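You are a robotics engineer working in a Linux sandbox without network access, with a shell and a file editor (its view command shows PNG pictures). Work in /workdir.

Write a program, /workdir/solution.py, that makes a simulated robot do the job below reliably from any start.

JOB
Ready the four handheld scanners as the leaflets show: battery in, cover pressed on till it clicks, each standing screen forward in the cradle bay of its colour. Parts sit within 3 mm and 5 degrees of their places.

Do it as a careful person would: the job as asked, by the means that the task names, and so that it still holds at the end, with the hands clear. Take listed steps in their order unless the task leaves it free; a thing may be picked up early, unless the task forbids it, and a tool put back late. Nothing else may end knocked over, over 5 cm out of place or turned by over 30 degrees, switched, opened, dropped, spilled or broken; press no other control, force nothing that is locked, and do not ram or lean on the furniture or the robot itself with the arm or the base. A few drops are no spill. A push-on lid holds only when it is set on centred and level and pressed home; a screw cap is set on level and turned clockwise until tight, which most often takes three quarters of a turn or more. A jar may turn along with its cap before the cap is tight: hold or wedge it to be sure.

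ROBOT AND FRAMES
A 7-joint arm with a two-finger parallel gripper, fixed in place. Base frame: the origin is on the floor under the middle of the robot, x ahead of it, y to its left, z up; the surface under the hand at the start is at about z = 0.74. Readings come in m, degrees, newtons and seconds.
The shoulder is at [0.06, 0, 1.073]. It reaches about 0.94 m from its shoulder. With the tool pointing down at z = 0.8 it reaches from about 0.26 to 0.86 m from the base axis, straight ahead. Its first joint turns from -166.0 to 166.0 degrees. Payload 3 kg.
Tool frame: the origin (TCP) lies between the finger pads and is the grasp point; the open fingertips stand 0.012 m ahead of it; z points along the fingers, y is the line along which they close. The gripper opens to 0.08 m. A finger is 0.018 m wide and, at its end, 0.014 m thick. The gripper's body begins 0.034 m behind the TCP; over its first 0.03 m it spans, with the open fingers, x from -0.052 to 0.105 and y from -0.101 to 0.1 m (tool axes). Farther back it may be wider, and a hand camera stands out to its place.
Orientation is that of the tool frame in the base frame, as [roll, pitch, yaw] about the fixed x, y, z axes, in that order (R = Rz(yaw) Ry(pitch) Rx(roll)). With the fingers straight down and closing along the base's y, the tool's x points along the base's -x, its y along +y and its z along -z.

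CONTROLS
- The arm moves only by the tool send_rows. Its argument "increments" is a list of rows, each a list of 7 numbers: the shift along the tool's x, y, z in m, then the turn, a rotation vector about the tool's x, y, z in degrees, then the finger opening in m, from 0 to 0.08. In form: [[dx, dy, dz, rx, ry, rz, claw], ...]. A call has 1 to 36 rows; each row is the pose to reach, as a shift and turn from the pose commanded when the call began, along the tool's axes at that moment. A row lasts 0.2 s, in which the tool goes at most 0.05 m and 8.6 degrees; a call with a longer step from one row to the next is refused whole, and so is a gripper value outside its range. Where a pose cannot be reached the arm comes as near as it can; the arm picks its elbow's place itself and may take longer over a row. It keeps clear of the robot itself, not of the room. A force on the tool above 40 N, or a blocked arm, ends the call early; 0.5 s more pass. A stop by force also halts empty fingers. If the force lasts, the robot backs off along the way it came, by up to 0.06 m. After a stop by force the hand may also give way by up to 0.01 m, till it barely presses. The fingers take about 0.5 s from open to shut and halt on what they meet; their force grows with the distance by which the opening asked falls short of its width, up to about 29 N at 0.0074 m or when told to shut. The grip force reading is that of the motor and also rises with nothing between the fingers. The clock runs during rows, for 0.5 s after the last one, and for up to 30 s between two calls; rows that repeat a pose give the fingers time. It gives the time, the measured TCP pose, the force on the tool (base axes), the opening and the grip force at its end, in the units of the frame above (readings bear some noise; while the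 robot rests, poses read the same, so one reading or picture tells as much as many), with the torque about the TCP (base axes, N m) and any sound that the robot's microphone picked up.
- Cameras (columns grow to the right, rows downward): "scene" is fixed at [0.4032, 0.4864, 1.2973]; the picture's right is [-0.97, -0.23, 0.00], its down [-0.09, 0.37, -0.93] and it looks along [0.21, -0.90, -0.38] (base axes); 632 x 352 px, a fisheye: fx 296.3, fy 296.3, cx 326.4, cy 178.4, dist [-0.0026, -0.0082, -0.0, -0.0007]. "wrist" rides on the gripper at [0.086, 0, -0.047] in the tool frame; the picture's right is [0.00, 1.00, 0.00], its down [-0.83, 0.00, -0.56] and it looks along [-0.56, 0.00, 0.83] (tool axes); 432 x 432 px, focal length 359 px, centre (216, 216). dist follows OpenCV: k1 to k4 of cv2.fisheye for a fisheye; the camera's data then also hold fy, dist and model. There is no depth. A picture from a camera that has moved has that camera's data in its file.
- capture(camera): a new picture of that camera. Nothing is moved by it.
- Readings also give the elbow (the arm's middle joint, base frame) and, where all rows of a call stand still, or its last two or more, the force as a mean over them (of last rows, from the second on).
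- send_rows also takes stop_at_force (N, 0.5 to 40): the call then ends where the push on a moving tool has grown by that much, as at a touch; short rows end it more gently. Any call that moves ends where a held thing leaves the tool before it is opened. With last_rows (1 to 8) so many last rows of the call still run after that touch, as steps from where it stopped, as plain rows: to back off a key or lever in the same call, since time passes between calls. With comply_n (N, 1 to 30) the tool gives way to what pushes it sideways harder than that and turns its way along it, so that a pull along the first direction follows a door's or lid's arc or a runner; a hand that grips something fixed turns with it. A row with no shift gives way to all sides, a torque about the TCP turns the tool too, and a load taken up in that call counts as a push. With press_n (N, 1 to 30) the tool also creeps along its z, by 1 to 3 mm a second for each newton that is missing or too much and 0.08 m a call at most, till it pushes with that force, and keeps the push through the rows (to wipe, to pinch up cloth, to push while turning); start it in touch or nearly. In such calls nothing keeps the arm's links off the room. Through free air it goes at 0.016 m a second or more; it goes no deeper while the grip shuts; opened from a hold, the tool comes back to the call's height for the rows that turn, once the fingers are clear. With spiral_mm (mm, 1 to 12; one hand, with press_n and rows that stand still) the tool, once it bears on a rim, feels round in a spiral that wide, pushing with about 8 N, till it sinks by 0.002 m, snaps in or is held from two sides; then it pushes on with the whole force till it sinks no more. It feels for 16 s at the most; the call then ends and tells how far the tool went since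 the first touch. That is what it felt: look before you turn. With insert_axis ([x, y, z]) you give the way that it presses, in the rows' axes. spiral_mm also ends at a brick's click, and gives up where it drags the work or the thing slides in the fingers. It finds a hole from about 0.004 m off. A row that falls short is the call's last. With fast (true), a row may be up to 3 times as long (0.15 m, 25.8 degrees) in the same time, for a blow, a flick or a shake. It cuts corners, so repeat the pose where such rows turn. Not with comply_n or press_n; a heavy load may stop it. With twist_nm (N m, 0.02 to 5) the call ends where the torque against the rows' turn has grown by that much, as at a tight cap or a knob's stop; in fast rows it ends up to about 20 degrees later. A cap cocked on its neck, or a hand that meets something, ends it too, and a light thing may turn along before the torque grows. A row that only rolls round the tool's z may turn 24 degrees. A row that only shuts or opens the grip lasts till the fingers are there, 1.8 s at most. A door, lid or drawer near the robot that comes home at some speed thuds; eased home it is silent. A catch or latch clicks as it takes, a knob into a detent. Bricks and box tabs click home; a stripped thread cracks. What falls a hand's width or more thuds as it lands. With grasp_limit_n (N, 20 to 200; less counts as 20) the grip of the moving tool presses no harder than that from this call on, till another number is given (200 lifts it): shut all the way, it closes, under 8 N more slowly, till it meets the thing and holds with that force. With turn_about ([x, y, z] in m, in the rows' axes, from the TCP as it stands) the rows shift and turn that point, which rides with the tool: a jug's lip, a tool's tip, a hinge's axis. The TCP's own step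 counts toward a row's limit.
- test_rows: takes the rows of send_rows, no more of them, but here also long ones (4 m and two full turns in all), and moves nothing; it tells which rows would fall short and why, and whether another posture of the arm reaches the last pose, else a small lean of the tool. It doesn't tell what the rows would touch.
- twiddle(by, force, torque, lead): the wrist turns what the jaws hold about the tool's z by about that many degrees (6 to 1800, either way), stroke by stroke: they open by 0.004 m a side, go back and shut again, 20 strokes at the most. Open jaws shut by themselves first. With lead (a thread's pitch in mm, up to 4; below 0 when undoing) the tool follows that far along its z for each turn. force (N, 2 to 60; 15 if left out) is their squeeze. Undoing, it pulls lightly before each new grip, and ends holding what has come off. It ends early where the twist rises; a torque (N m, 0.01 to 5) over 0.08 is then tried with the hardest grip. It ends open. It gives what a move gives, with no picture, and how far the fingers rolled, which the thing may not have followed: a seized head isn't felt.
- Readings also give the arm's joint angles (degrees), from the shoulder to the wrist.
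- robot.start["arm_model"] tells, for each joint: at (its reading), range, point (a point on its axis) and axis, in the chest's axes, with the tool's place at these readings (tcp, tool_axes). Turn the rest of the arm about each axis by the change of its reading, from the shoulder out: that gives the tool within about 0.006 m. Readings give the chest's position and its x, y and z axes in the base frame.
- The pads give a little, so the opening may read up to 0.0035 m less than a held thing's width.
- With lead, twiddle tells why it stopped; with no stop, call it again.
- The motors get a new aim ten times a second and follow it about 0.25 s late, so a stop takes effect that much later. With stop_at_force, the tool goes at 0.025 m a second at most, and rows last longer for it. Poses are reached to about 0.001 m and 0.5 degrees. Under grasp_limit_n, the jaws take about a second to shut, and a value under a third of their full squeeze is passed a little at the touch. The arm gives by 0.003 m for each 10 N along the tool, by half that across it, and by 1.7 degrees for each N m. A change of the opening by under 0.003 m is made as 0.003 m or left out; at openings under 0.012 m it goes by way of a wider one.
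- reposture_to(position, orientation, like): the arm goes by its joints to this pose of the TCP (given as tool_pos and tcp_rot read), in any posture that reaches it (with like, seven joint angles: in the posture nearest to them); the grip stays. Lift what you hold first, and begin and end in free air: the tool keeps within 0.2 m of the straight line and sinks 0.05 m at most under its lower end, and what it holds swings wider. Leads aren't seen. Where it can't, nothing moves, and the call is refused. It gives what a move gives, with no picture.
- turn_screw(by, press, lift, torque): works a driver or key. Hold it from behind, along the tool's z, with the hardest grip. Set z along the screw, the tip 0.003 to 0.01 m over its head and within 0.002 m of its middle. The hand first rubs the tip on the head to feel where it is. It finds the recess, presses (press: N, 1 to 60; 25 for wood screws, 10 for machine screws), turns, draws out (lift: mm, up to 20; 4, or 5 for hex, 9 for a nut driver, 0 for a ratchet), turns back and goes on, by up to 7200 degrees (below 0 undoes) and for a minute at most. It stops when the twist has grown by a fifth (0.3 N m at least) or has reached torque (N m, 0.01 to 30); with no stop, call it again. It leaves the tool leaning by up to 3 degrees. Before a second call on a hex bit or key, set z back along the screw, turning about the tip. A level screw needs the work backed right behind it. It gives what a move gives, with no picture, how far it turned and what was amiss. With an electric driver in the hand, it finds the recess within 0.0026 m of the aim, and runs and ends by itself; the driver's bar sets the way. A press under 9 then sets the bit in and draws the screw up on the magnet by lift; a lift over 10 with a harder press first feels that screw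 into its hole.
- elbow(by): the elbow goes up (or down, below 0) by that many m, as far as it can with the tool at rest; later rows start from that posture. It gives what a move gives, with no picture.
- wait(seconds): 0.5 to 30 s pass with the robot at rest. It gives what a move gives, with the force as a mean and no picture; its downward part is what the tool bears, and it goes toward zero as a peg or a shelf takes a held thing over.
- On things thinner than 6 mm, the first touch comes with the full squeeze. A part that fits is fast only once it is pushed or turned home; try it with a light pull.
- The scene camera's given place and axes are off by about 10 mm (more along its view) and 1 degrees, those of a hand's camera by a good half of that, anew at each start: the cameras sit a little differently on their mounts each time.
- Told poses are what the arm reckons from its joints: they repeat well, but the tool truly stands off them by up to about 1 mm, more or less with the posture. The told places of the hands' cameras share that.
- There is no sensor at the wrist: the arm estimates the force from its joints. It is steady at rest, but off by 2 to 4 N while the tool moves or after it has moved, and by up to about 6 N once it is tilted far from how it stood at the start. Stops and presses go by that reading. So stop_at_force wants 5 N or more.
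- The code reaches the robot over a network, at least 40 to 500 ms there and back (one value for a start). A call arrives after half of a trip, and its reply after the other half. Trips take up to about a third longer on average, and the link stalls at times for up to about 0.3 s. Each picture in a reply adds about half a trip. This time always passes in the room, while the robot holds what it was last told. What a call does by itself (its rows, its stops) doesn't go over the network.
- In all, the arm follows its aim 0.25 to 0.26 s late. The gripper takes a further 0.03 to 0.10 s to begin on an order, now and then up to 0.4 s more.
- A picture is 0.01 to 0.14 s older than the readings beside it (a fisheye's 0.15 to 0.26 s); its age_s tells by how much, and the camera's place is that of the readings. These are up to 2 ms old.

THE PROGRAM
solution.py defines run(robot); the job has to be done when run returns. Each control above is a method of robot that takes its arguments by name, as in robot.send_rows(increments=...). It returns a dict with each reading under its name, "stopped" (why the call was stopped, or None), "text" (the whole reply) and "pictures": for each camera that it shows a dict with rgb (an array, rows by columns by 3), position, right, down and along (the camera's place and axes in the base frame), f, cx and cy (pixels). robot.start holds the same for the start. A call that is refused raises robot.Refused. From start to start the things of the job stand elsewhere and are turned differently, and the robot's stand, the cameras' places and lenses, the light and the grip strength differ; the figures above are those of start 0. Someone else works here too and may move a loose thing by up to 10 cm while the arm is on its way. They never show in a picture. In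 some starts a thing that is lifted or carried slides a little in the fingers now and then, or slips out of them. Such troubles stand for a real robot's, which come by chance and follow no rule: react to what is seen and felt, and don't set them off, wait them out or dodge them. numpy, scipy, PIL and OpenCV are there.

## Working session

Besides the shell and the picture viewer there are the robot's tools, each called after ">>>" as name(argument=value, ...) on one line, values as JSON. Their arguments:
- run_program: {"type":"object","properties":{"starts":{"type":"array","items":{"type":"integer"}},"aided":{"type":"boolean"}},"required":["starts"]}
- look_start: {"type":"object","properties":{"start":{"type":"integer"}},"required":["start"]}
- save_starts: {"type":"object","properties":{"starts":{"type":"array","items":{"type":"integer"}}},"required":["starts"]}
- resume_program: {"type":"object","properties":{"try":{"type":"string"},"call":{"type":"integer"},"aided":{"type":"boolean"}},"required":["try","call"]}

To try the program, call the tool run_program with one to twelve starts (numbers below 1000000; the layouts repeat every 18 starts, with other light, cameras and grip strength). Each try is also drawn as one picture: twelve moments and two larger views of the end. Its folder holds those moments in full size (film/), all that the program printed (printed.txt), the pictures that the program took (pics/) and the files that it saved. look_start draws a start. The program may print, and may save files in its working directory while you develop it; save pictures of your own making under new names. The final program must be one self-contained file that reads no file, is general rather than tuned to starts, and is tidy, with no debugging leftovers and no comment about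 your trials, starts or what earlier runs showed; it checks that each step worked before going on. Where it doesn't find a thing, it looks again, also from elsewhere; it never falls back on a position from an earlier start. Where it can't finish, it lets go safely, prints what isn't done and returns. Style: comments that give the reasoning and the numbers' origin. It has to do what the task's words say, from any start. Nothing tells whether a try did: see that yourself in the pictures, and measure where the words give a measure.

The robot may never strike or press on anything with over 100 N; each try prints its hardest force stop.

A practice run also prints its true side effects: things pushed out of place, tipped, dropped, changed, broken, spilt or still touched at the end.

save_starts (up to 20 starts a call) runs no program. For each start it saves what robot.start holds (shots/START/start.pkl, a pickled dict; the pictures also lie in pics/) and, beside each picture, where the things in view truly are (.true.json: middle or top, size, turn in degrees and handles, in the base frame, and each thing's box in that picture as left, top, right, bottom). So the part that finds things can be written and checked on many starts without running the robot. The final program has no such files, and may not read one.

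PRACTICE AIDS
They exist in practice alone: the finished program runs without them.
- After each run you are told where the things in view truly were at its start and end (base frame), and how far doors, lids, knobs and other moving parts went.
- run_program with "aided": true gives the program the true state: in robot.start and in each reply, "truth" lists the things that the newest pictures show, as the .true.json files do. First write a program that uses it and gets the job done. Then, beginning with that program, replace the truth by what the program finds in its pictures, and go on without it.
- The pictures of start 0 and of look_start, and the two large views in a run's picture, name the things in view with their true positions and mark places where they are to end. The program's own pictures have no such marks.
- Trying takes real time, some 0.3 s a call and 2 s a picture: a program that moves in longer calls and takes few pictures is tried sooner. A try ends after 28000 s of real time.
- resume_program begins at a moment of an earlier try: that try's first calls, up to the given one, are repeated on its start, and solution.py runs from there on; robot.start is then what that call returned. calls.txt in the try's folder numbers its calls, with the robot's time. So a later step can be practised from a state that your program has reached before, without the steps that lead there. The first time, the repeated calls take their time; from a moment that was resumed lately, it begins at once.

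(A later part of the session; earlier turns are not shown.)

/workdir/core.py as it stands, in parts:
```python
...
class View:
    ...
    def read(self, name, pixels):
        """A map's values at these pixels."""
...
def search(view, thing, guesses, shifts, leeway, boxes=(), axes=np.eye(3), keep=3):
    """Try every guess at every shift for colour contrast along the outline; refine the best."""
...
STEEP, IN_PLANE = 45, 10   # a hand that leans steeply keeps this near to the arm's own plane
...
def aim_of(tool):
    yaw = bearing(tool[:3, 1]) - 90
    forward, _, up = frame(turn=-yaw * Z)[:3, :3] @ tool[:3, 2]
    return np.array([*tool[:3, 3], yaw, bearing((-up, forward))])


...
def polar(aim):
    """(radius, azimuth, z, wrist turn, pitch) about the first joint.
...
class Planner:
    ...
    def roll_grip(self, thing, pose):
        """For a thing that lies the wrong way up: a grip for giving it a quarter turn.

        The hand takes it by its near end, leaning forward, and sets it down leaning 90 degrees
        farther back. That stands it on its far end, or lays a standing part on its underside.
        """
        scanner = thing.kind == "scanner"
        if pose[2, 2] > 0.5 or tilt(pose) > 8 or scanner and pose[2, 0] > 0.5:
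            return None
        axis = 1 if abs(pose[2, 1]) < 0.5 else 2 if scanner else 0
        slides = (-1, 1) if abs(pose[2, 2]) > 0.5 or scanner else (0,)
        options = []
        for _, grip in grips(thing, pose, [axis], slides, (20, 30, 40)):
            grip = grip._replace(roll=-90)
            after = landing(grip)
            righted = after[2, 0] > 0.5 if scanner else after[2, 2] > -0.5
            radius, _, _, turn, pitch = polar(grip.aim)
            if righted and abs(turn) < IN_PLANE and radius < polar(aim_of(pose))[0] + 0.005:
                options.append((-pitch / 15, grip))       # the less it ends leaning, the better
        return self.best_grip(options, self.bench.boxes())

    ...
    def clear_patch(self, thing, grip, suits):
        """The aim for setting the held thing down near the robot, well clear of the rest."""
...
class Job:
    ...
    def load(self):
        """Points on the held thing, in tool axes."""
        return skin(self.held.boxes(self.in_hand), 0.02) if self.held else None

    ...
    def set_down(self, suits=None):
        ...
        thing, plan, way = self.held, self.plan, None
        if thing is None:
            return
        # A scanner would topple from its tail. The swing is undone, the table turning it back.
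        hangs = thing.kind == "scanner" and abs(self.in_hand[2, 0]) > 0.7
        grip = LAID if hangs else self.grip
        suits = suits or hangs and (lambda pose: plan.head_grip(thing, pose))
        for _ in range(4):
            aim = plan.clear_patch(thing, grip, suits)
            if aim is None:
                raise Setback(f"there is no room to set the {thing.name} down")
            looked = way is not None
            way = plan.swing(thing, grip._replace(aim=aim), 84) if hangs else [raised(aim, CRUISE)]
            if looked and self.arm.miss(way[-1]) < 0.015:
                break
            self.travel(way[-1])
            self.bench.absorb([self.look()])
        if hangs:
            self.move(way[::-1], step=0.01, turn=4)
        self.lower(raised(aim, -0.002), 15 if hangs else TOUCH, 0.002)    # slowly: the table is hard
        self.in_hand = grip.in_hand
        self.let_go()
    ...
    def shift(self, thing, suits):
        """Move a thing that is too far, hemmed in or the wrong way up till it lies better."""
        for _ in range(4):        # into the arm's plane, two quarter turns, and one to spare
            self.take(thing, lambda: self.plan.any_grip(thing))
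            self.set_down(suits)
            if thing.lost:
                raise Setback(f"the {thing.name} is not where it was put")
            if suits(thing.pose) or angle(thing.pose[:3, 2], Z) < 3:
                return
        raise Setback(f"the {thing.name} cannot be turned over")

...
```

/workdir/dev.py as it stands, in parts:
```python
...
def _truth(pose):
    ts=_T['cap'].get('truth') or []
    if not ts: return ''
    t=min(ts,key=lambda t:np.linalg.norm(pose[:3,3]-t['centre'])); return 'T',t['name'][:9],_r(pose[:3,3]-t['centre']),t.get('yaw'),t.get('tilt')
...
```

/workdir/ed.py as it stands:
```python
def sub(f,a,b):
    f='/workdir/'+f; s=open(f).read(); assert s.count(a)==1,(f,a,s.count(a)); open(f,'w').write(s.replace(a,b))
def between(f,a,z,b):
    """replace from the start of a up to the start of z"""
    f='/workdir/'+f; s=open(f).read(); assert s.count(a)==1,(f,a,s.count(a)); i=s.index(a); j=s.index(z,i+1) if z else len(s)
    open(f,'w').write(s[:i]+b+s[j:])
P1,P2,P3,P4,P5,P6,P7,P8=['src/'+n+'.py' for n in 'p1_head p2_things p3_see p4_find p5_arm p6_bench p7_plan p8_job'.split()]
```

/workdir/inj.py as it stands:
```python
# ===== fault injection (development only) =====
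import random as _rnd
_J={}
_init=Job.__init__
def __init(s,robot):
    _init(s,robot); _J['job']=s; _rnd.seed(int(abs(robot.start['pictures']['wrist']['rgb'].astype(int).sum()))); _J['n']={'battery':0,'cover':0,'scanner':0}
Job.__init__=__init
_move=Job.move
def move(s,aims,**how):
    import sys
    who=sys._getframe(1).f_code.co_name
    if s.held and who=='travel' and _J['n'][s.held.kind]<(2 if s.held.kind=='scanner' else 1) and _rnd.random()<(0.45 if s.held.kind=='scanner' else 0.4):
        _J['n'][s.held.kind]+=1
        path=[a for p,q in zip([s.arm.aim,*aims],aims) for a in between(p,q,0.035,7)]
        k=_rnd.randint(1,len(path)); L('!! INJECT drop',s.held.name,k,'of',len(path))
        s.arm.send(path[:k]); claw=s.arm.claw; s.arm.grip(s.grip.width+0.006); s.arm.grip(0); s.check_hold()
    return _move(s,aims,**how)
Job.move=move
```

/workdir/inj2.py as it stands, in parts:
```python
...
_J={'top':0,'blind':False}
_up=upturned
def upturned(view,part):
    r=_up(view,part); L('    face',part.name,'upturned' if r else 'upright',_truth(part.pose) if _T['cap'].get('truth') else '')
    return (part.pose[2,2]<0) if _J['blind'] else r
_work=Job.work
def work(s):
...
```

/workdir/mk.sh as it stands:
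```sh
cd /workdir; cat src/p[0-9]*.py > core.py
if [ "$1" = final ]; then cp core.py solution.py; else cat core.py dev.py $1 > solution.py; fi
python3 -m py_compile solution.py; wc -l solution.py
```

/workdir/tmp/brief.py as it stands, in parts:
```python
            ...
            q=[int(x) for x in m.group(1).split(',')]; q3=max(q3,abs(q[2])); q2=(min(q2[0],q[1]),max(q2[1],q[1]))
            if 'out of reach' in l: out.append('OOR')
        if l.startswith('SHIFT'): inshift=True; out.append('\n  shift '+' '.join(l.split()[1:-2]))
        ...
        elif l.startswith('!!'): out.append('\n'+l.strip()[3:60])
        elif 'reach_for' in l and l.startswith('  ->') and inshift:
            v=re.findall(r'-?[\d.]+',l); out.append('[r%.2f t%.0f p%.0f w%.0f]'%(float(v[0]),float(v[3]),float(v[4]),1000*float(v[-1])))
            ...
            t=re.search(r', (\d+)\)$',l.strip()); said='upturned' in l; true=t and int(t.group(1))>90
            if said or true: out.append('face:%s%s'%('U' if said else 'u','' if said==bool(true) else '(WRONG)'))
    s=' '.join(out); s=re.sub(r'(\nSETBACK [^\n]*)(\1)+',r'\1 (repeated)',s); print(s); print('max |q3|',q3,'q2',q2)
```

```bash
cd /workdir && grep -n -B14 -A12 -m1 'q \[[-0-9]*, [-0-9]*, -\?1[0-9][0-9],' runs/023_start15/log.txt | cut -c1-150 | sed 's/ t [0-9.]* / /; s/F \[[^]]*\]//'; grep -h -A9 'reach_for (\[0.4[0-9]*, [-0-9.]*, 0.8[0-9]*, [-0-9.]*, 20' runs/023_*/log.txt | grep -o ' q \[[^]]*\]\|reach_for' | tr '\n' ' ' | sed 's/reach_for/\n/g; s/, /,/g' | cut -c1-150
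```

```text
358-    fit measure_scanner green scanner q 0.85 seen 0.93 d ([-0.0, 0.0, -0.1], [0.0, 0.0, 0.1]) ('T', 'green han', [0.1, 0.5, 1.3], 91.0, 0)
359-    fit check_seat battery q 1.00 seen 0.80 d ([0.6, -0.3, 0.3], [-0.3, 1.0, -0.1]) ('T', 'blue batt', [0.8, -0.3, 2.0], 91.0, 0)
360-SEEK cpu 22
361-  -> seek []
362-FIT white scanner battery cpu 22
363-FETCH battery cpu 22
364-SET_DOWN cpu 22
365-SHIFT battery cpu 22
366-REACH_FOR battery cpu 22
367-SET_DOWN cpu 22
368-   c213 elbo 0 {'by': 0.3} [592.4, -38.3, 858.5]  o 0.0502 0.0 q [23, 20, -26, 130, 16, 33, -16] ['out of reach, approa
369-   c214 send 14  [354.9, -231.3, 869.8]  o 0.08 0.0 q [9, -7, -50, 160, -12, 25, 6] ['mean force: [0.7, 0.26, -0.6]']
370-   c215 elbo 0 {'by': 0.3} [355.0, -231.3, 869.8]  o 0.08 0.2 q [9, -7, -50, 160, -12, 25, 6] ['out of reach, approached
371-   c216 elbo 0 {'by': 0.3} [354.9, -231.3, 869.8]  o 0.08 0.1 q [9, -7, -50, 160, -12, 25, 6] ['out of reach, approached
372:   c217 send 6  [355.7, -231.7, 839.9]  o 0.08 0.1 q [45, -33, -104, 158, -105, 23, 72] ['mean force: [2.32, -1.43, 0.92
373-  LOOK v060 c218
374-   c219 send 2  [354.7, -231.7, 840.0]  o 0.0521 0.1 q [45, -32, -104, 158, -105, 22, 72] 
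375-   c220 send 17 {'stop_at_force': 7} [377.2, -248.5, 764.6]  o 0.0521 0.1 q [62, -49, -121, 149, -121, 33, 80] 
376-  -> lower [0.1, -0.1, -0.5] [-0.13, 0.0]
377-  -> reach_for ([0.403, -38.075, 0.765, 2.502, 20.0], (0.052), (0.038))
378-   c221 send 2  [377.1, -248.5, 764.7]  o 0.037 33.6 q [62, -49, -121, 149, -121, 33, 80] 
379-   c222 send 4  [377.0, -248.2, 822.1]  o 0.037 33.0 q [54, -38, -111, 153, -109, 26, 74] 
380-SET_DOWN cpu 22
381-   c223 send 18  [402.8, -268.1, 845.3]  o 0.037 32.7 q [100, -64, -128, 91, -26, 119, 29] ['mean force: [-1.66, 1.02, 
382-  LOOK v061 c224
383-   c225 send 24 {'stop_at_force': 7} [402.5, -267.7, 798.6]  o 0.037 33.5 q [102, -69, -130, 89, -29, 116, 28] 
384-   c226 send 8 {'stop_at_force': 7} [403.3, -268.3, 785.7]  o 0.037 32.9 q [103, -70, -131, 88, -30, 116, 28] 

  q [3,26,-52,154,-62,-24,60]  q [-51,3,3,161,-44,-5,35]  q [-51,3,3,161,-44,-5,35] 
  q [-66,18,15,143,-121,0,107]  q [-66,4,16,158,-60,-4,49]  q [-38,50,0,86,0,114,0]  q [-38,56,0,83,0,111,0]  q [-38,57,0,83,0,110,0] 
  q [-49,16,16,161,20,-17,-16]  q [-36,2,4,163,23,-6,-17]  q [-28,51,-13,86,6,115,-6]  q [-28,56,-12,83,6,112,-6]  q [-28,58,-12,82,7,111,-6]  q [-28,
  q [59,19,-10,140,128,-1,-116]  q [43,5,8,158,60,-5,-49]  q [37,50,1,86,0,114,0]  q [37,55,1,84,-1,111,0]  q [37,57,1,83,-1,110,0] 
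  q [-16,16,-14,161,-15,-18,12]  q [-18,2,-12,164,-17,-6,13]  q [-42,52,20,86,-9,115,10]  q [-41,58,19,83,-10,112,10]  q [-41,59,18,82,-10,112,10] 
  q [40,17,-2,161,-2,-18,2]  q [39,3,-1,164,-3,-7,2]  q [38,49,0,87,0,114,0]  q [38,55,0,84,0,110,0]  q [38,57,0,83,0,110,0]  q [38,57,0,83,0,110,0] 
  q [-39,16,17,161,20,-18,-17]  q [-32,2,12,163,24,-6,-18]  q [-25,50,-2,86,1,114,-1]  q [-25,55,-2,84,1,111,-1]  q [-25,57,-2,82,1,110,-1]  q [-25,57
  q [-75,20,20,143,-120,2,105]  q [-75,6,19,156,-69,-3,56]  q [-47,50,6,86,-3,114,3]  q [-46,55,5,84,-3,111,3]  q [-46,57,5,83,-3,110,3] 
  q [-10,16,-10,162,-11,-18,10]  q [-11,2,-10,164,-12,-6,9]  q [-20,50,3,86,-1,114,2]  q [-22,55,4,84,-2,111,2]  q [-21,57,4,83,-2,110,2] 
  q [-26,18,-21,160,-24,-18,21]  q [-33,4,-15,163,-27,-6,21]  q [-45,49,4,87,-2,114,2]  q [-45,55,4,84,-2,111,2]  q [-45,57,4,83,-2,110,2]  q [-45,57,
  q [-53,19,18,143,-120,0,105]  q [-52,4,18,159,-55,-4,43]  q [-26,50,5,86,-2,114,2]  q [-26,55,4,84,-2,111,2]  q [-26,57,4,83,-2,110,2]  q [-26,57,4,
  q [-40,19,24,160,28,-19,-25]  q [-30,4,16,162,33,-7,-25]  q [-26,51,-15,86,7,114,-7]  q [-27,56,-14,84,8,111,-7]  q [-27,58,-14,83,8,110,-7] 
  q [-52,19,17,143,-119,0,104]  q [-51,4,17,159,-58,-4,46]  q [-48,50,-2,86,1,114,-1]  q [-48,55,-2,84,2,111,-1]  q [-48,57,-2,83,2,110,-1] 
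  q [-69,20,19,142,-122,1,107]  q [-71,6,19,156,-69,-3,56]  q [-38,49,0,86,0,114,0]  q [-38,55,0,84,0,111,0]  q [-38,57,0,83,0,110,0]  q [-38,57,0,83,
  q [-81,19,18,143,-120,0,104]  q [-83,4,21,159,-56,-4,44]  q [-52,50,2,86,-1,114,1]  q [-51,55,2,84,-1,111,1]  q [-51,57,1,83,-1,110,1]  q [-51,57,1,
  q [96,19,-13,142,125,0,-111]  q [88,5,-5,158,62,-5,-49]  q [74,50,-5,86,2,114,-2]  q [75,56,-6,84,3,111,-3]  q [75,57,-6,83,3,110,-3] 
  q [44,16,14,161,16,-18,-13]  q [49,2,10,164,20,-6,-15]  q [77,50,2,86,0,114,1]  q [76,55,2,83,-1,111,1]  q [76,57,2,82,-1,110,1] 
  q [-24,20,18,142,-121,1,106]  q [-25,5,18,157,-68,-3,54]  q [5,50,1,86,0,114,1]  q [5,55,1,84,0,111,1]  q [5,57,1,83,0,110,1]  q [5,57,1,83,0,110,1]
  q [45,22,44,156,53,-21,-48]  q [89,3,-1,161,44,-5,-33]  q [86,50,-10,86,4,114,-4]  q [85,56,-9,84,5,111,-4]  q [85,57,-8,83,5,110,-4]  q [85,57,-8,8
```

```bash
cd /workdir && cat > tmp/e.py <<'E'
from ed import *
sub(P7,'''            if righted and abs(turn) < IN_PLANE and radius < polar(aim_of(pose))[0] + 0.005:
''','''            # Any nearer than 0.5 m, leaning forward would fold the elbow to its stop.
            if righted and abs(turn) < IN_PLANE and 0.5 < radius < polar(aim_of(pose))[0] + 0.005:
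''')
sub(P8,"        for _ in range(4):        # into the arm's plane, two quarter turns, and one to spare\n","        for _ in range(5):        # two quarter turns, a move before each, and one to spare\n")
sub(P8,'''            aim = plan.clear_patch(thing, grip, suits)
            if aim is None:
''','''            aim = plan.clear_patch(thing, grip, suits)
            if aim is None and grip.roll:     # the leaning hand needs more room than there is
                grip = grip._replace(roll=0)
                aim = plan.clear_patch(thing, grip, suits)
            if aim is None:
''')
E
python3 tmp/e.py; cat > tmp/after.py <<'E'
import sys,re,pickle
for r in sys.argv[1:]:
    L=open(r+'/log.txt').read().split('\n')
    for i,l in enumerate(L):
        m=re.search(r'SETBACK the (\w+)( scanner)? slipped',l)
        if m:
            f=[x for x in L[i:i+40] if 'LOOK' in x]
            if not f: continue
            d=pickle.load(open(r+'/'+f[min(1,len(f)-1)].split()[1]+'.pkl','rb'))
            key={'battery':'blue'}.get(m.group(1),m.group(1)); tr=[t for t in d.get('truth') or [] if key in t['name']]
            tr=[t for t in tr if m.group(2) or t['tilt']>3 or abs(t['centre'][2]-0.748)>0.004 and abs(t['centre'][2]-0.764)>0.001 and abs(t['centre'][2]-.770)>0.001]
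            print(r[5:],m.group(1),[(t['centre'],t['tilt']) for t in tr])
E
python3 tmp/after.py runs/023_* runs/022_start[5-9] runs/022_start10 | grep -v '\[\]$'
```

```text
023_start11 yellow [([0.591, -0.257, 0.765], 180)]
023_start11 yellow [([0.634, -0.276, 0.765], 180)]
023_start12 red [([0.675, 0.178, 0.766], 178)]
023_start13 yellow [([0.63, -0.027, 0.765], 180)]
023_start13 red [([0.65, 0.048, 0.765], 180)]
023_start13 red [([0.6, 0.057, 0.765], 180)]
023_start14 red [([0.459, 0.253, 0.765], 180)]
023_start14 red [([0.524, 0.195, 0.765], 180)]
023_start15 yellow [([0.49, -0.138, 0.752], 0)]
023_start15 yellow [([0.543, -0.156, 0.765], 180)]
023_start16 yellow [([0.456, 0.311, 0.765], 180)]
023_start16 red [([0.332, 0.589, 0.752], 0)]
022_start5 battery [([0.291, 0.615, 0.759], 90)]
022_start5 battery [([0.103, 0.537, 0.759], 90)]
022_start5 red [([0.52, 0.653, 0.831], 90)]
022_start5 green [([0.583, 0.59, 0.831], 90)]
022_start5 white [([0.409, 0.542, 0.752], 0)]
022_start6 battery [([0.466, 0.265, 0.772], 0)]
022_start6 yellow [([0.78, 0.231, 0.831], 90)]
022_start6 green [([0.779, 0.056, 0.831], 90)]
022_start7 battery [([0.324, 0.592, 0.769], 9)]
022_start7 yellow [([0.52, 0.248, 0.815], 90)]
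022_start7 yellow [([0.498, 0.261, 0.752], 0)]
022_start8 red [([0.702, 0.195, 0.815], 90)]
022_start8 red [([0.782, 0.136, 0.839], 91)]
022_start9 yellow [([0.779, 0.181, 0.831], 90)]
022_start10 cover [([0.531, -0.01, 0.76], 25)]
022_start10 yellow [([0.636, 0.006, 0.815], 90)]
022_start10 red [([0.472, 0.203, 0.765], 180)]
```

```bash
cd /workdir && python3 - <<'E'
s=open('inj2.py').read()
a=s.index('_up=upturned'); b=s.index('_work=Job.work')
open('dev.py','a').write('''_up=upturned
def upturned(view,part):
    r=_up(view,part); L('    face',part.name,'upturned' if r else 'upright',_truth(part.pose) if _T['cap'].get('truth') else ''); return r
''')
s=s[:a]+'''_up2=upturned
def upturned(view,part):
    r=_up2(view,part)
    return (part.pose[2,2]<0) if _J['blind'] else r
'''+s[b:]
open('inj2.py','w').write(s)
s=open('tmp/brief.py').read().replace("if 'out of reach' in l:","if 'out of reach' in l and ' send ' in l:").replace("'' if said==bool(true) else","'' if not t or said==bool(true) else")
open('tmp/brief.py','w').write(s)
E
sh mk.sh inj.py
```

```text
2075 solution.py
```

>>> run_program(starts=[0,3,17,19,20,22,29,30,31,32], aided=true)

```text
start 0: the program ran to its end; ended at 955 s after 522 calls; force stops 0; side effects: none; picture: runs/024_start0/film.png
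truly, at the start (base frame, m): yellow handheld scanner middle [0.513, 0.062, 0.752], turned -88.0 degrees; blue battery middle [0.507, 0.487, 0.748], turned -6.0 degrees; red handheld scanner middle [0.691, 0.319, 0.752], turned 150.0 degrees; blue battery middle [0.664, 0.45, 0.748], turned 92.0 degrees; green handheld scanner middle [0.628, -0.019, 0.752], turned 87.0 degrees; blue battery middle [0.47, 0.343, 0.748], turned 150.0 degrees; white handheld scanner middle [0.586, 0.15, 0.752], turned 84.0 degrees; blue battery middle [0.574, 0.396, 0.748], turned 175.0 degrees; black battery cover middle [0.429, -0.211, 0.746], turned 28.0 degrees; black battery cover middle [0.609, -0.221, 0.746], turned -104.0 degrees; black battery cover middle [0.557, -0.125, 0.746], turned -132.0 degrees; black battery cover middle [0.767, -0.279, 0.746], turned -38.0 degrees
truly, at the end (base frame, m): yellow handheld scanner middle [0.78, 0.232, 0.831], turned 90.0 degrees; red handheld scanner middle [0.781, 0.143, 0.831], turned 90.0 degrees; green handheld scanner middle [0.78, 0.056, 0.831], turned 90.0 degrees; white handheld scanner middle [0.78, -0.033, 0.831], turned 90.0 degrees; black battery cover middle [0.799, 0.143, 0.835], turned 90.0 degrees; black battery cover middle [0.798, -0.033, 0.835], turned -90.0 degrees; black battery cover middle [0.799, 0.056, 0.835], turned -90.0 degrees; black battery cover middle [0.799, 0.232, 0.835], turned 90.0 degrees
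Setback: the battery slipped out of the fingers.
Setback: the fingers did not get the yellow scanner.
Setback: the fingers did not get the yellow scanner.
Setback: the fingers did not get the yellow scanner.
Setback: the fingers did not get the yellow scanner.
Setback: the red scanner slipped out of the fingers.
Setback: the red scanner slipped out of the fingers.

start 3: the program ran to its end; ended at 918 s after 441 calls; force stops 0; side effects: none; picture: runs/024_start3/film.png
truly, at the start (base frame, m): yellow handheld scanner middle [0.468, -0.126, 0.752], turned -167.0 degrees; blue battery middle [0.728, 0.393, 0.748], turned -173.0 degrees; red handheld scanner middle [0.449, 0.383, 0.752], turned 112.0 degrees; blue battery middle [0.715, 0.524, 0.748], turned 150.0 degrees; green handheld scanner middle [0.636, 0.008, 0.752], turned 90.0 degrees; blue battery middle [0.513, 0.521, 0.748], turned 179.0 degrees; white handheld scanner middle [0.608, 0.127, 0.752], turned -2.0 degrees; blue battery middle [0.566, 0.336, 0.748], turned 1.0 degrees; black battery cover middle [0.679, -0.091, 0.746], turned 153.0 degrees; black battery cover middle [0.686, -0.288, 0.746], turned 13.0 degrees; black battery cover middle [0.503, 0.046, 0.746], turned 136.0 degrees; black battery cover middle [0.775, -0.167, 0.746], turned -91.0 degrees
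truly, at the end (base frame, m): yellow handheld scanner middle [0.78, 0.283, 0.831], turned 90.0 degrees; red handheld scanner middle [0.78, 0.194, 0.831], turned 90.0 degrees; green handheld scanner middle [0.78, 0.105, 0.831], turned 90.0 degrees; white handheld scanner middle [0.78, 0.017, 0.831], turned 90.0 degrees; black battery cover middle [0.798, 0.017, 0.835], turned 90.0 degrees; black battery cover middle [0.798, 0.194, 0.835], turned 90.0 degrees; black battery cover middle [0.798, 0.282, 0.835], turned 90.0 degrees; black battery cover middle [0.799, 0.105, 0.835], turned -90.0 degrees
Setback: the battery slipped out of the fingers.
Setback: the cover slipped out of the fingers.
Setback: there is no way to take the cover.
Setback: the green scanner slipped out of the fingers.

start 17: the program ran to its end; ended at 769 s after 420 calls; force stops 0; side effects: none; picture: runs/024_start17/film.png
truly, at the start (base frame, m): yellow handheld scanner middle [0.628, -0.091, 0.752], turned 94.0 degrees; blue battery middle [0.47, -0.019, 0.748], turned 44.0 degrees; red handheld scanner middle [0.5, 0.166, 0.752], turned -11.0 degrees; blue battery middle [0.403, 0.186, 0.748], turned 178.0 degrees; green handheld scanner middle [0.628, -0.23, 0.752], turned 44.0 degrees; blue battery middle [0.65, 0.141, 0.748], turned -173.0 degrees; white handheld scanner middle [0.625, 0.008, 0.752], turned 85.0 degrees; blue battery middle [0.612, 0.35, 0.748], turned 101.0 degrees; black battery cover middle [0.451, -0.169, 0.746], turned -80.0 degrees; black battery cover middle [0.474, -0.394, 0.746], turned -13.0 degrees; black battery cover middle [0.609, -0.358, 0.746], turned 68.0 degrees
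truly, at the end (base frame, m): yellow handheld scanner middle [0.78, 0.082, 0.831], turned 90.0 degrees; red handheld scanner middle [0.781, -0.006, 0.831], turned 90.0 degrees; green handheld scanner middle [0.781, -0.095, 0.831], turned 90.0 degrees; white handheld scanner middle [0.781, -0.183, 0.831], turned 90.0 degrees; black battery cover middle [0.799, -0.183, 0.835], turned 90.0 degrees; black battery cover middle [0.799, -0.095, 0.835], turned 90.0 degrees
Setback: the battery slipped out of the fingers.
Setback: the battery slipped out of the fingers.
Setback: the cover slipped out of the fingers.
Setback: the yellow scanner slipped out of the fingers.
Setback: the yellow scanner slipped out of the fingers.

start 19: the program ran to its end; ended at 898 s after 553 calls; force stops 0; side effects: none; picture: runs/024_start19/film.png
truly, at the start (base frame, m): yellow handheld scanner middle [0.593, -0.097, 0.752], turned 91.0 degrees; blue battery middle [0.48, 0.348, 0.748], turned -165.0 degrees; red handheld scanner middle [0.65, 0.147, 0.752], turned -98.0 degrees; blue battery middle [0.473, 0.1, 0.748], turned 12.0 degrees; green handheld scanner middle [0.567, -0.214, 0.752], turned 103.0 degrees; blue battery middle [0.795, 0.23, 0.748], turned -29.0 degrees; white handheld scanner middle [0.53, -0.01, 0.752], turned -81.0 degrees; blue battery middle [0.626, 0.383, 0.748], turned -125.0 degrees; black battery cover middle [0.592, -0.48, 0.746], turned 96.0 degrees; black battery cover middle [0.533, -0.371, 0.746], turned -6.0 degrees; black battery cover middle [0.73, -0.318, 0.746], turned -152.0 degrees; black battery cover middle [0.715, -0.502, 0.746], turned -47.0 degrees
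truly, at the end (base frame, m): yellow handheld scanner middle [0.78, 0.081, 0.831], turned 90.0 degrees; red handheld scanner middle [0.78, -0.006, 0.831], turned 90.0 degrees; green handheld scanner middle [0.78, -0.095, 0.831], turned 90.0 degrees; white handheld scanner middle [0.692, -0.127, 0.815], turned 148.0 degrees; black battery cover middle [0.798, -0.006, 0.835], turned -90.0 degrees; black battery cover middle [0.798, 0.081, 0.835], turned 90.0 degrees; black battery cover middle [0.799, -0.095, 0.835], turned 90.0 degrees; black battery cover middle [0.702, -0.111, 0.819], turned 148.0 degrees
Setback: the battery slipped out of the fingers.
Setback: the cover slipped out of the fingers.
Setback: the green scanner slipped out of the fingers.
Setback: the white scanner slipped out of the fingers.
Setback: the white scanner is not to be found.
Setback: the white scanner is not to be found.
Setback: the white scanner is not to be found.
Setback: the white scanner is not to be found.
Setback: the white scanner is not to be found.
Setback: the white scanner is not to be found.
Setback: the white scanner is not to be found.
Setback: the white scanner is not to be found.
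Setback: the white scanner is not to be found.
Setback: the white scanner is not to be found.
Setback: the white scanner is not to be found.
Setback: the white scanner is not to be found.
Not done: the white scanner (not in its bay).

start 20: the program ran to its end; ended at 785 s after 420 calls; force stops 0; side effects: none; picture: runs/024_start20/film.png
truly, at the start (base frame, m): yellow handheld scanner middle [0.327, 0.386, 0.752], turned -168.0 degrees; blue battery middle [0.126, 0.795, 0.748], turned 146.0 degrees; red handheld scanner middle [0.237, 0.565, 0.752], turned 146.0 degrees; blue battery middle [0.059, 0.701, 0.748], turned -145.0 degrees; green handheld scanner middle [0.455, 0.229, 0.752], turned 93.0 degrees; blue battery middle [0.193, 0.686, 0.748], turned -146.0 degrees; white handheld scanner middle [0.36, 0.658, 0.752], turned 54.0 degrees; blue battery middle [0.214, 0.765, 0.748], turned 69.0 degrees; black battery cover middle [0.657, 0.374, 0.746], turned 133.0 degrees; black battery cover middle [0.745, 0.207, 0.746], turned 129.0 degrees; black battery cover middle [0.567, 0.471, 0.746], turned 26.0 degrees; black battery cover middle [0.732, 0.33, 0.746], turned 74.0 degrees
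truly, at the end (base frame, m): yellow handheld scanner middle [0.459, 0.716, 0.831], turned 135.0 degrees; red handheld scanner middle [0.521, 0.654, 0.831], turned 135.0 degrees; green handheld scanner middle [0.582, 0.592, 0.831], turned 135.0 degrees; white handheld scanner middle [0.645, 0.53, 0.831], turned 135.0 degrees; black battery cover middle [0.472, 0.729, 0.835], turned 135.0 degrees; black battery cover middle [0.534, 0.667, 0.835], turned 135.0 degrees; black battery cover middle [0.595, 0.605, 0.835], turned 135.0 degrees
Setback: the battery slipped out of the fingers.
Setback: the fingers did not get the battery.
Setback: the red scanner slipped out of the fingers.
Setback: the red scanner slipped out of the fingers.
Setback: the white scanner cannot be made out in the fingers.

start 22: the program ran to its end; ended at 1169 s after 607 calls; force stops 0; side effects: none; picture: runs/024_start22/film.png
truly, at the start (base frame, m): yellow handheld scanner middle [0.543, 0.414, 0.752], turned 112.0 degrees; blue battery middle [0.346, 0.575, 0.748], turned -80.0 degrees; red handheld scanner middle [0.38, 0.738, 0.752], turned -25.0 degrees; blue battery middle [0.288, 0.424, 0.748], turned 160.0 degrees; green handheld scanner middle [0.713, 0.323, 0.752], turned 124.0 degrees; blue battery middle [0.252, 0.654, 0.748], turned 156.0 degrees; white handheld scanner middle [0.433, 0.524, 0.752], turned 151.0 degrees; blue battery middle [0.167, 0.725, 0.748], turned 19.0 degrees; black battery cover middle [0.421, 0.234, 0.746], turned 88.0 degrees; black battery cover middle [0.646, 0.21, 0.746], turned 45.0 degrees; black battery cover middle [0.372, 0.326, 0.746], turned 45.0 degrees; black battery cover middle [0.816, 0.16, 0.746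], turned 56.0 degrees
truly, at the end (base frame, m): yellow handheld scanner middle [0.493, 0.681, 0.831], turned 135.0 degrees; red handheld scanner middle [0.556, 0.618, 0.831], turned 135.0 degrees; green handheld scanner middle [0.618, 0.556, 0.831], turned 135.0 degrees; white handheld scanner middle [0.68, 0.494, 0.831], turned 135.0 degrees
Setback: the red scanner slipped out of the fingers.
Setback: the red scanner slipped out of the fingers.
Setback: the battery slipped out of the fingers.
Setback: there is no way to take the battery.
Setback: the battery slipped out of the fingers.
Setback: there is no way to take the battery.
Setback: the battery slipped out of the fingers.
Setback: there is no way to take the battery.
Setback: the battery slipped out of the fingers.
Setback: the cover slipped out of the fingers.
Setback: the yellow scanner slipped out of the fingers.

start 29: the program ran to its end; ended at 865 s after 542 calls; force stops 0; side effects: none; picture: runs/024_start29/film.png
truly, at the start (base frame, m): yellow handheld scanner middle [0.627, -0.052, 0.752], turned 93.0 degrees; blue battery middle [0.447, 0.206, 0.748], turned -175.0 degrees; red handheld scanner middle [0.593, 0.165, 0.752], turned 56.0 degrees; blue battery middle [0.762, 0.326, 0.748], turned 179.0 degrees; green handheld scanner middle [0.624, -0.128, 0.752], turned 89.0 degrees; blue battery middle [0.688, 0.353, 0.748], turned 113.0 degrees; white handheld scanner middle [0.512, 0.055, 0.752], turned 89.0 degrees; blue battery middle [0.443, 0.336, 0.748], turned 99.0 degrees; black battery cover middle [0.615, -0.209, 0.746], turned 109.0 degrees; black battery cover middle [0.48, -0.341, 0.746], turned -155.0 degrees; black battery cover middle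 [0.754, -0.283, 0.746], turned 67.0 degrees; black battery cover middle [0.709, -0.4, 0.746], turned 16.0 degrees
truly, at the end (base frame, m): yellow handheld scanner middle [0.78, 0.132, 0.831], turned 90.0 degrees; red handheld scanner middle [0.78, 0.044, 0.831], turned 90.0 degrees; green handheld scanner middle [0.78, -0.043, 0.831], turned 90.0 degrees; white handheld scanner middle [0.8, -0.122, 0.811], turned 87.0 degrees; black battery cover middle [0.798, 0.044, 0.835], turned 90.0 degrees; black battery cover middle [0.799, 0.132, 0.835], turned -90.0 degrees; black battery cover middle [0.804, -0.122, 0.792], turned 87.0 degrees; black battery cover middle [0.799, -0.043, 0.835], turned -90.0 degrees
Setback: the fingers did not get the battery.
Setback: the battery slipped out of the fingers.
Setback: the cover slipped out of the fingers.
Setback: the white scanner slipped out of the fingers.
Setback: the white scanner is not to be found.
Setback: the white scanner is not to be found.
Setback: the white scanner is not to be found.
Setback: the white scanner is not to be found.
Setback: the white scanner is not to be found.
Setback: the white scanner is not to be found.
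Setback: the white scanner is not to be found.
Setback: the white scanner is not to be found.
Setback: the white scanner is not to be found.
Setback: the white scanner is not to be found.
Setback: the white scanner is not to be found.
Setback: the white scanner is not to be found.
Not done: the white scanner (not in its bay).

start 30: the program ran to its end; ended at 870 s after 526 calls; force stops 0; side effects: none; picture: runs/024_start30/film.png
truly, at the start (base frame, m): yellow handheld scanner middle [0.534, 0.012, 0.752], turned -97.0 degrees; blue battery middle [0.677, 0.298, 0.748], turned -150.0 degrees; red handheld scanner middle [0.625, 0.179, 0.752], turned 89.0 degrees; blue battery middle [0.562, 0.351, 0.748], turned 7.0 degrees; green handheld scanner middle [0.743, -0.188, 0.752], turned 72.0 degrees; blue battery middle [0.64, 0.439, 0.748], turned -160.0 degrees; white handheld scanner middle [0.616, 0.098, 0.752], turned 91.0 degrees; blue battery middle [0.79, 0.343, 0.748], turned 51.0 degrees; black battery cover middle [0.534, -0.344, 0.746], turned -25.0 degrees; black battery cover middle [0.574, -0.237, 0.746], turned -36.0 degrees; black battery cover middle [0.398, -0.028, 0.746], turned 69.0 degrees; black battery cover middle [0.676, -0.335, 0.746], turned -21.0 degrees
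truly, at the end (base frame, m): yellow handheld scanner middle [0.779, 0.182, 0.831], turned 90.0 degrees; red handheld scanner middle [0.78, 0.093, 0.831], turned 90.0 degrees; green handheld scanner middle [0.78, 0.005, 0.831], turned 90.0 degrees; white handheld scanner middle [0.78, -0.083, 0.831], turned 90.0 degrees; black battery cover middle [0.798, 0.005, 0.835], turned -90.0 degrees; black battery cover middle [0.799, 0.093, 0.835], turned -90.0 degrees; black battery cover middle [0.798, 0.182, 0.835], turned -90.0 degrees; black battery cover middle [0.799, -0.083, 0.835], turned -90.0 degrees
Setback: the battery slipped out of the fingers.
Setback: the cover slipped out of the fingers.
Setback: the cover is no longer where it was.
Setback: the fingers met something beside the cover.
Setback: the cover is no longer where it was.
Setback: the green scanner is no longer where it was.
Setback: the green scanner slipped out of the fingers.
Setback: the green scanner slipped out of the fingers.

start 31: the program ran to its end; ended at 991 s after 506 calls; force stops 0; side effects: none; picture: runs/024_start31/film.png
truly, at the start (base frame, m): yellow handheld scanner middle [0.607, -0.045, 0.752], turned 101.0 degrees; blue battery middle [0.631, 0.213, 0.748], turned 86.0 degrees; red handheld scanner middle [0.604, 0.06, 0.752], turned 78.0 degrees; blue battery middle [0.777, 0.335, 0.748], turned -85.0 degrees; green handheld scanner middle [0.614, -0.157, 0.752], turned 105.0 degrees; blue battery middle [0.771, 0.242, 0.748], turned -34.0 degrees; white handheld scanner middle [0.42, 0.177, 0.752], turned -42.0 degrees; blue battery middle [0.581, 0.39, 0.748], turned 62.0 degrees; black battery cover middle [0.628, -0.313, 0.746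], turned -102.0 degrees; black battery cover middle [0.478, -0.288, 0.746], turned 22.0 degrees; black battery cover middle [0.759, -0.265, 0.746], turned 106.0 degrees; black battery cover middle [0.784, -0.379, 0.746], turned -18.0 degrees
truly, at the end (base frame, m): yellow handheld scanner middle [0.78, 0.132, 0.831], turned 90.0 degrees; red handheld scanner middle [0.78, 0.044, 0.831], turned 90.0 degrees; green handheld scanner middle [0.78, -0.044, 0.831], turned 90.0 degrees; white handheld scanner middle [0.78, -0.133, 0.831], turned 90.0 degrees
Setback: the battery slipped out of the fingers.
Setback: the red scanner slipped out of the fingers.
Setback: there is no way to take the battery.
Setback: the cover slipped out of the fingers.
Setback: the white scanner is no longer where it was.
Setback: the white scanner slipped out of the fingers.

start 32: the program ran to its end; ended at 890 s after 517 calls; force stops 0; side effects: none; picture: runs/024_start32/film.png
truly, at the start (base frame, m): yellow handheld scanner middle [0.599, 0.031, 0.752], turned 105.0 degrees; blue battery middle [0.744, 0.352, 0.748], turned -104.0 degrees; red handheld scanner middle [0.442, 0.282, 0.752], turned 51.0 degrees; blue battery middle [0.742, 0.474, 0.748], turned 20.0 degrees; green handheld scanner middle [0.423, -0.005, 0.752], turned 73.0 degrees; blue battery middle [0.645, 0.401, 0.748], turned 179.0 degrees; white handheld scanner middle [0.617, 0.257, 0.752], turned 150.0 degrees; blue battery middle [0.515, 0.52, 0.748], turned 106.0 degrees; black battery cover middle [0.445, -0.202, 0.746], turned 107.0 degrees; black battery cover middle [0.533, -0.215, 0.746], turned 11.0 degrees; black battery cover middle [0.639, -0.106, 0.746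], turned 91.0 degrees; black battery cover middle [0.67, -0.198, 0.746], turned 135.0 degrees
truly, at the end (base frame, m): yellow handheld scanner middle [0.779, 0.232, 0.831], turned 90.0 degrees; red handheld scanner middle [0.781, 0.144, 0.831], turned 90.0 degrees; green handheld scanner middle [0.781, 0.056, 0.831], turned 90.0 degrees; white handheld scanner middle [0.781, -0.032, 0.831], turned 90.0 degrees; black battery cover middle [0.798, 0.232, 0.835], turned 90.0 degrees
Setback: the battery slipped out of the fingers.
Setback: the cover slipped out of the fingers.
Setback: the green scanner slipped out of the fingers.
Setback: the green scanner slipped out of the fingers.
Setback: the red scanner slipped out of the fingers.
Setback: the red scanner is not where it was put.
```

```bash
cd /workdir; ls; wc -l src/*.py; cat mk.sh; ls runs 2>/dev/null | tail -30
```

```text
__pycache__
col.py
core.py
dev.py
e1.py
e2.py
e3.py
e4.py
e5.py
e6.py
e7.py
e8.py
ed.py
g1.py
g2.py
g3.py
g4.py
geo.py
hang.py
held.py
inj.py
inj2.py
lib0.py
mk.sh
off.py
pics
plot.py
runs
seg.py
sheet.py
shots
solution.py
src
st1.py
start0
t1.py
t2.py
t3.py
t4.py
t5.py
t6.py
t7.py
t8.py
t9.py
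tmp
view.py
why.py
x1.py
  107 src/p1_head.py
  143 src/p2_things.py
  272 src/p3_see.py
  115 src/p4_find.py
  181 src/p5_arm.py
  186 src/p6_bench.py
  123 src/p6c_hunt.py
  238 src/p7_plan.py
  612 src/p8_job.py
 1977 total
cd /workdir; cat src/p[0-9]*.py > core.py
if [ "$1" = final ]; then cp core.py solution.py; else cat core.py dev.py $1 > solution.py; fi
python3 -m py_compile solution.py; wc -l solution.py
021_start2
021_start3
021_start4
021_start5
021_start6
021_start7
022_start0
022_start10
022_start3
022_start5
022_start6
022_start7
022_start8
022_start9
023_start11
023_start12
023_start13
023_start14
023_start15
023_start16
024_start0
024_start17
024_start19
024_start20
024_start22
024_start29
024_start3
024_start30
024_start31
024_start32
```

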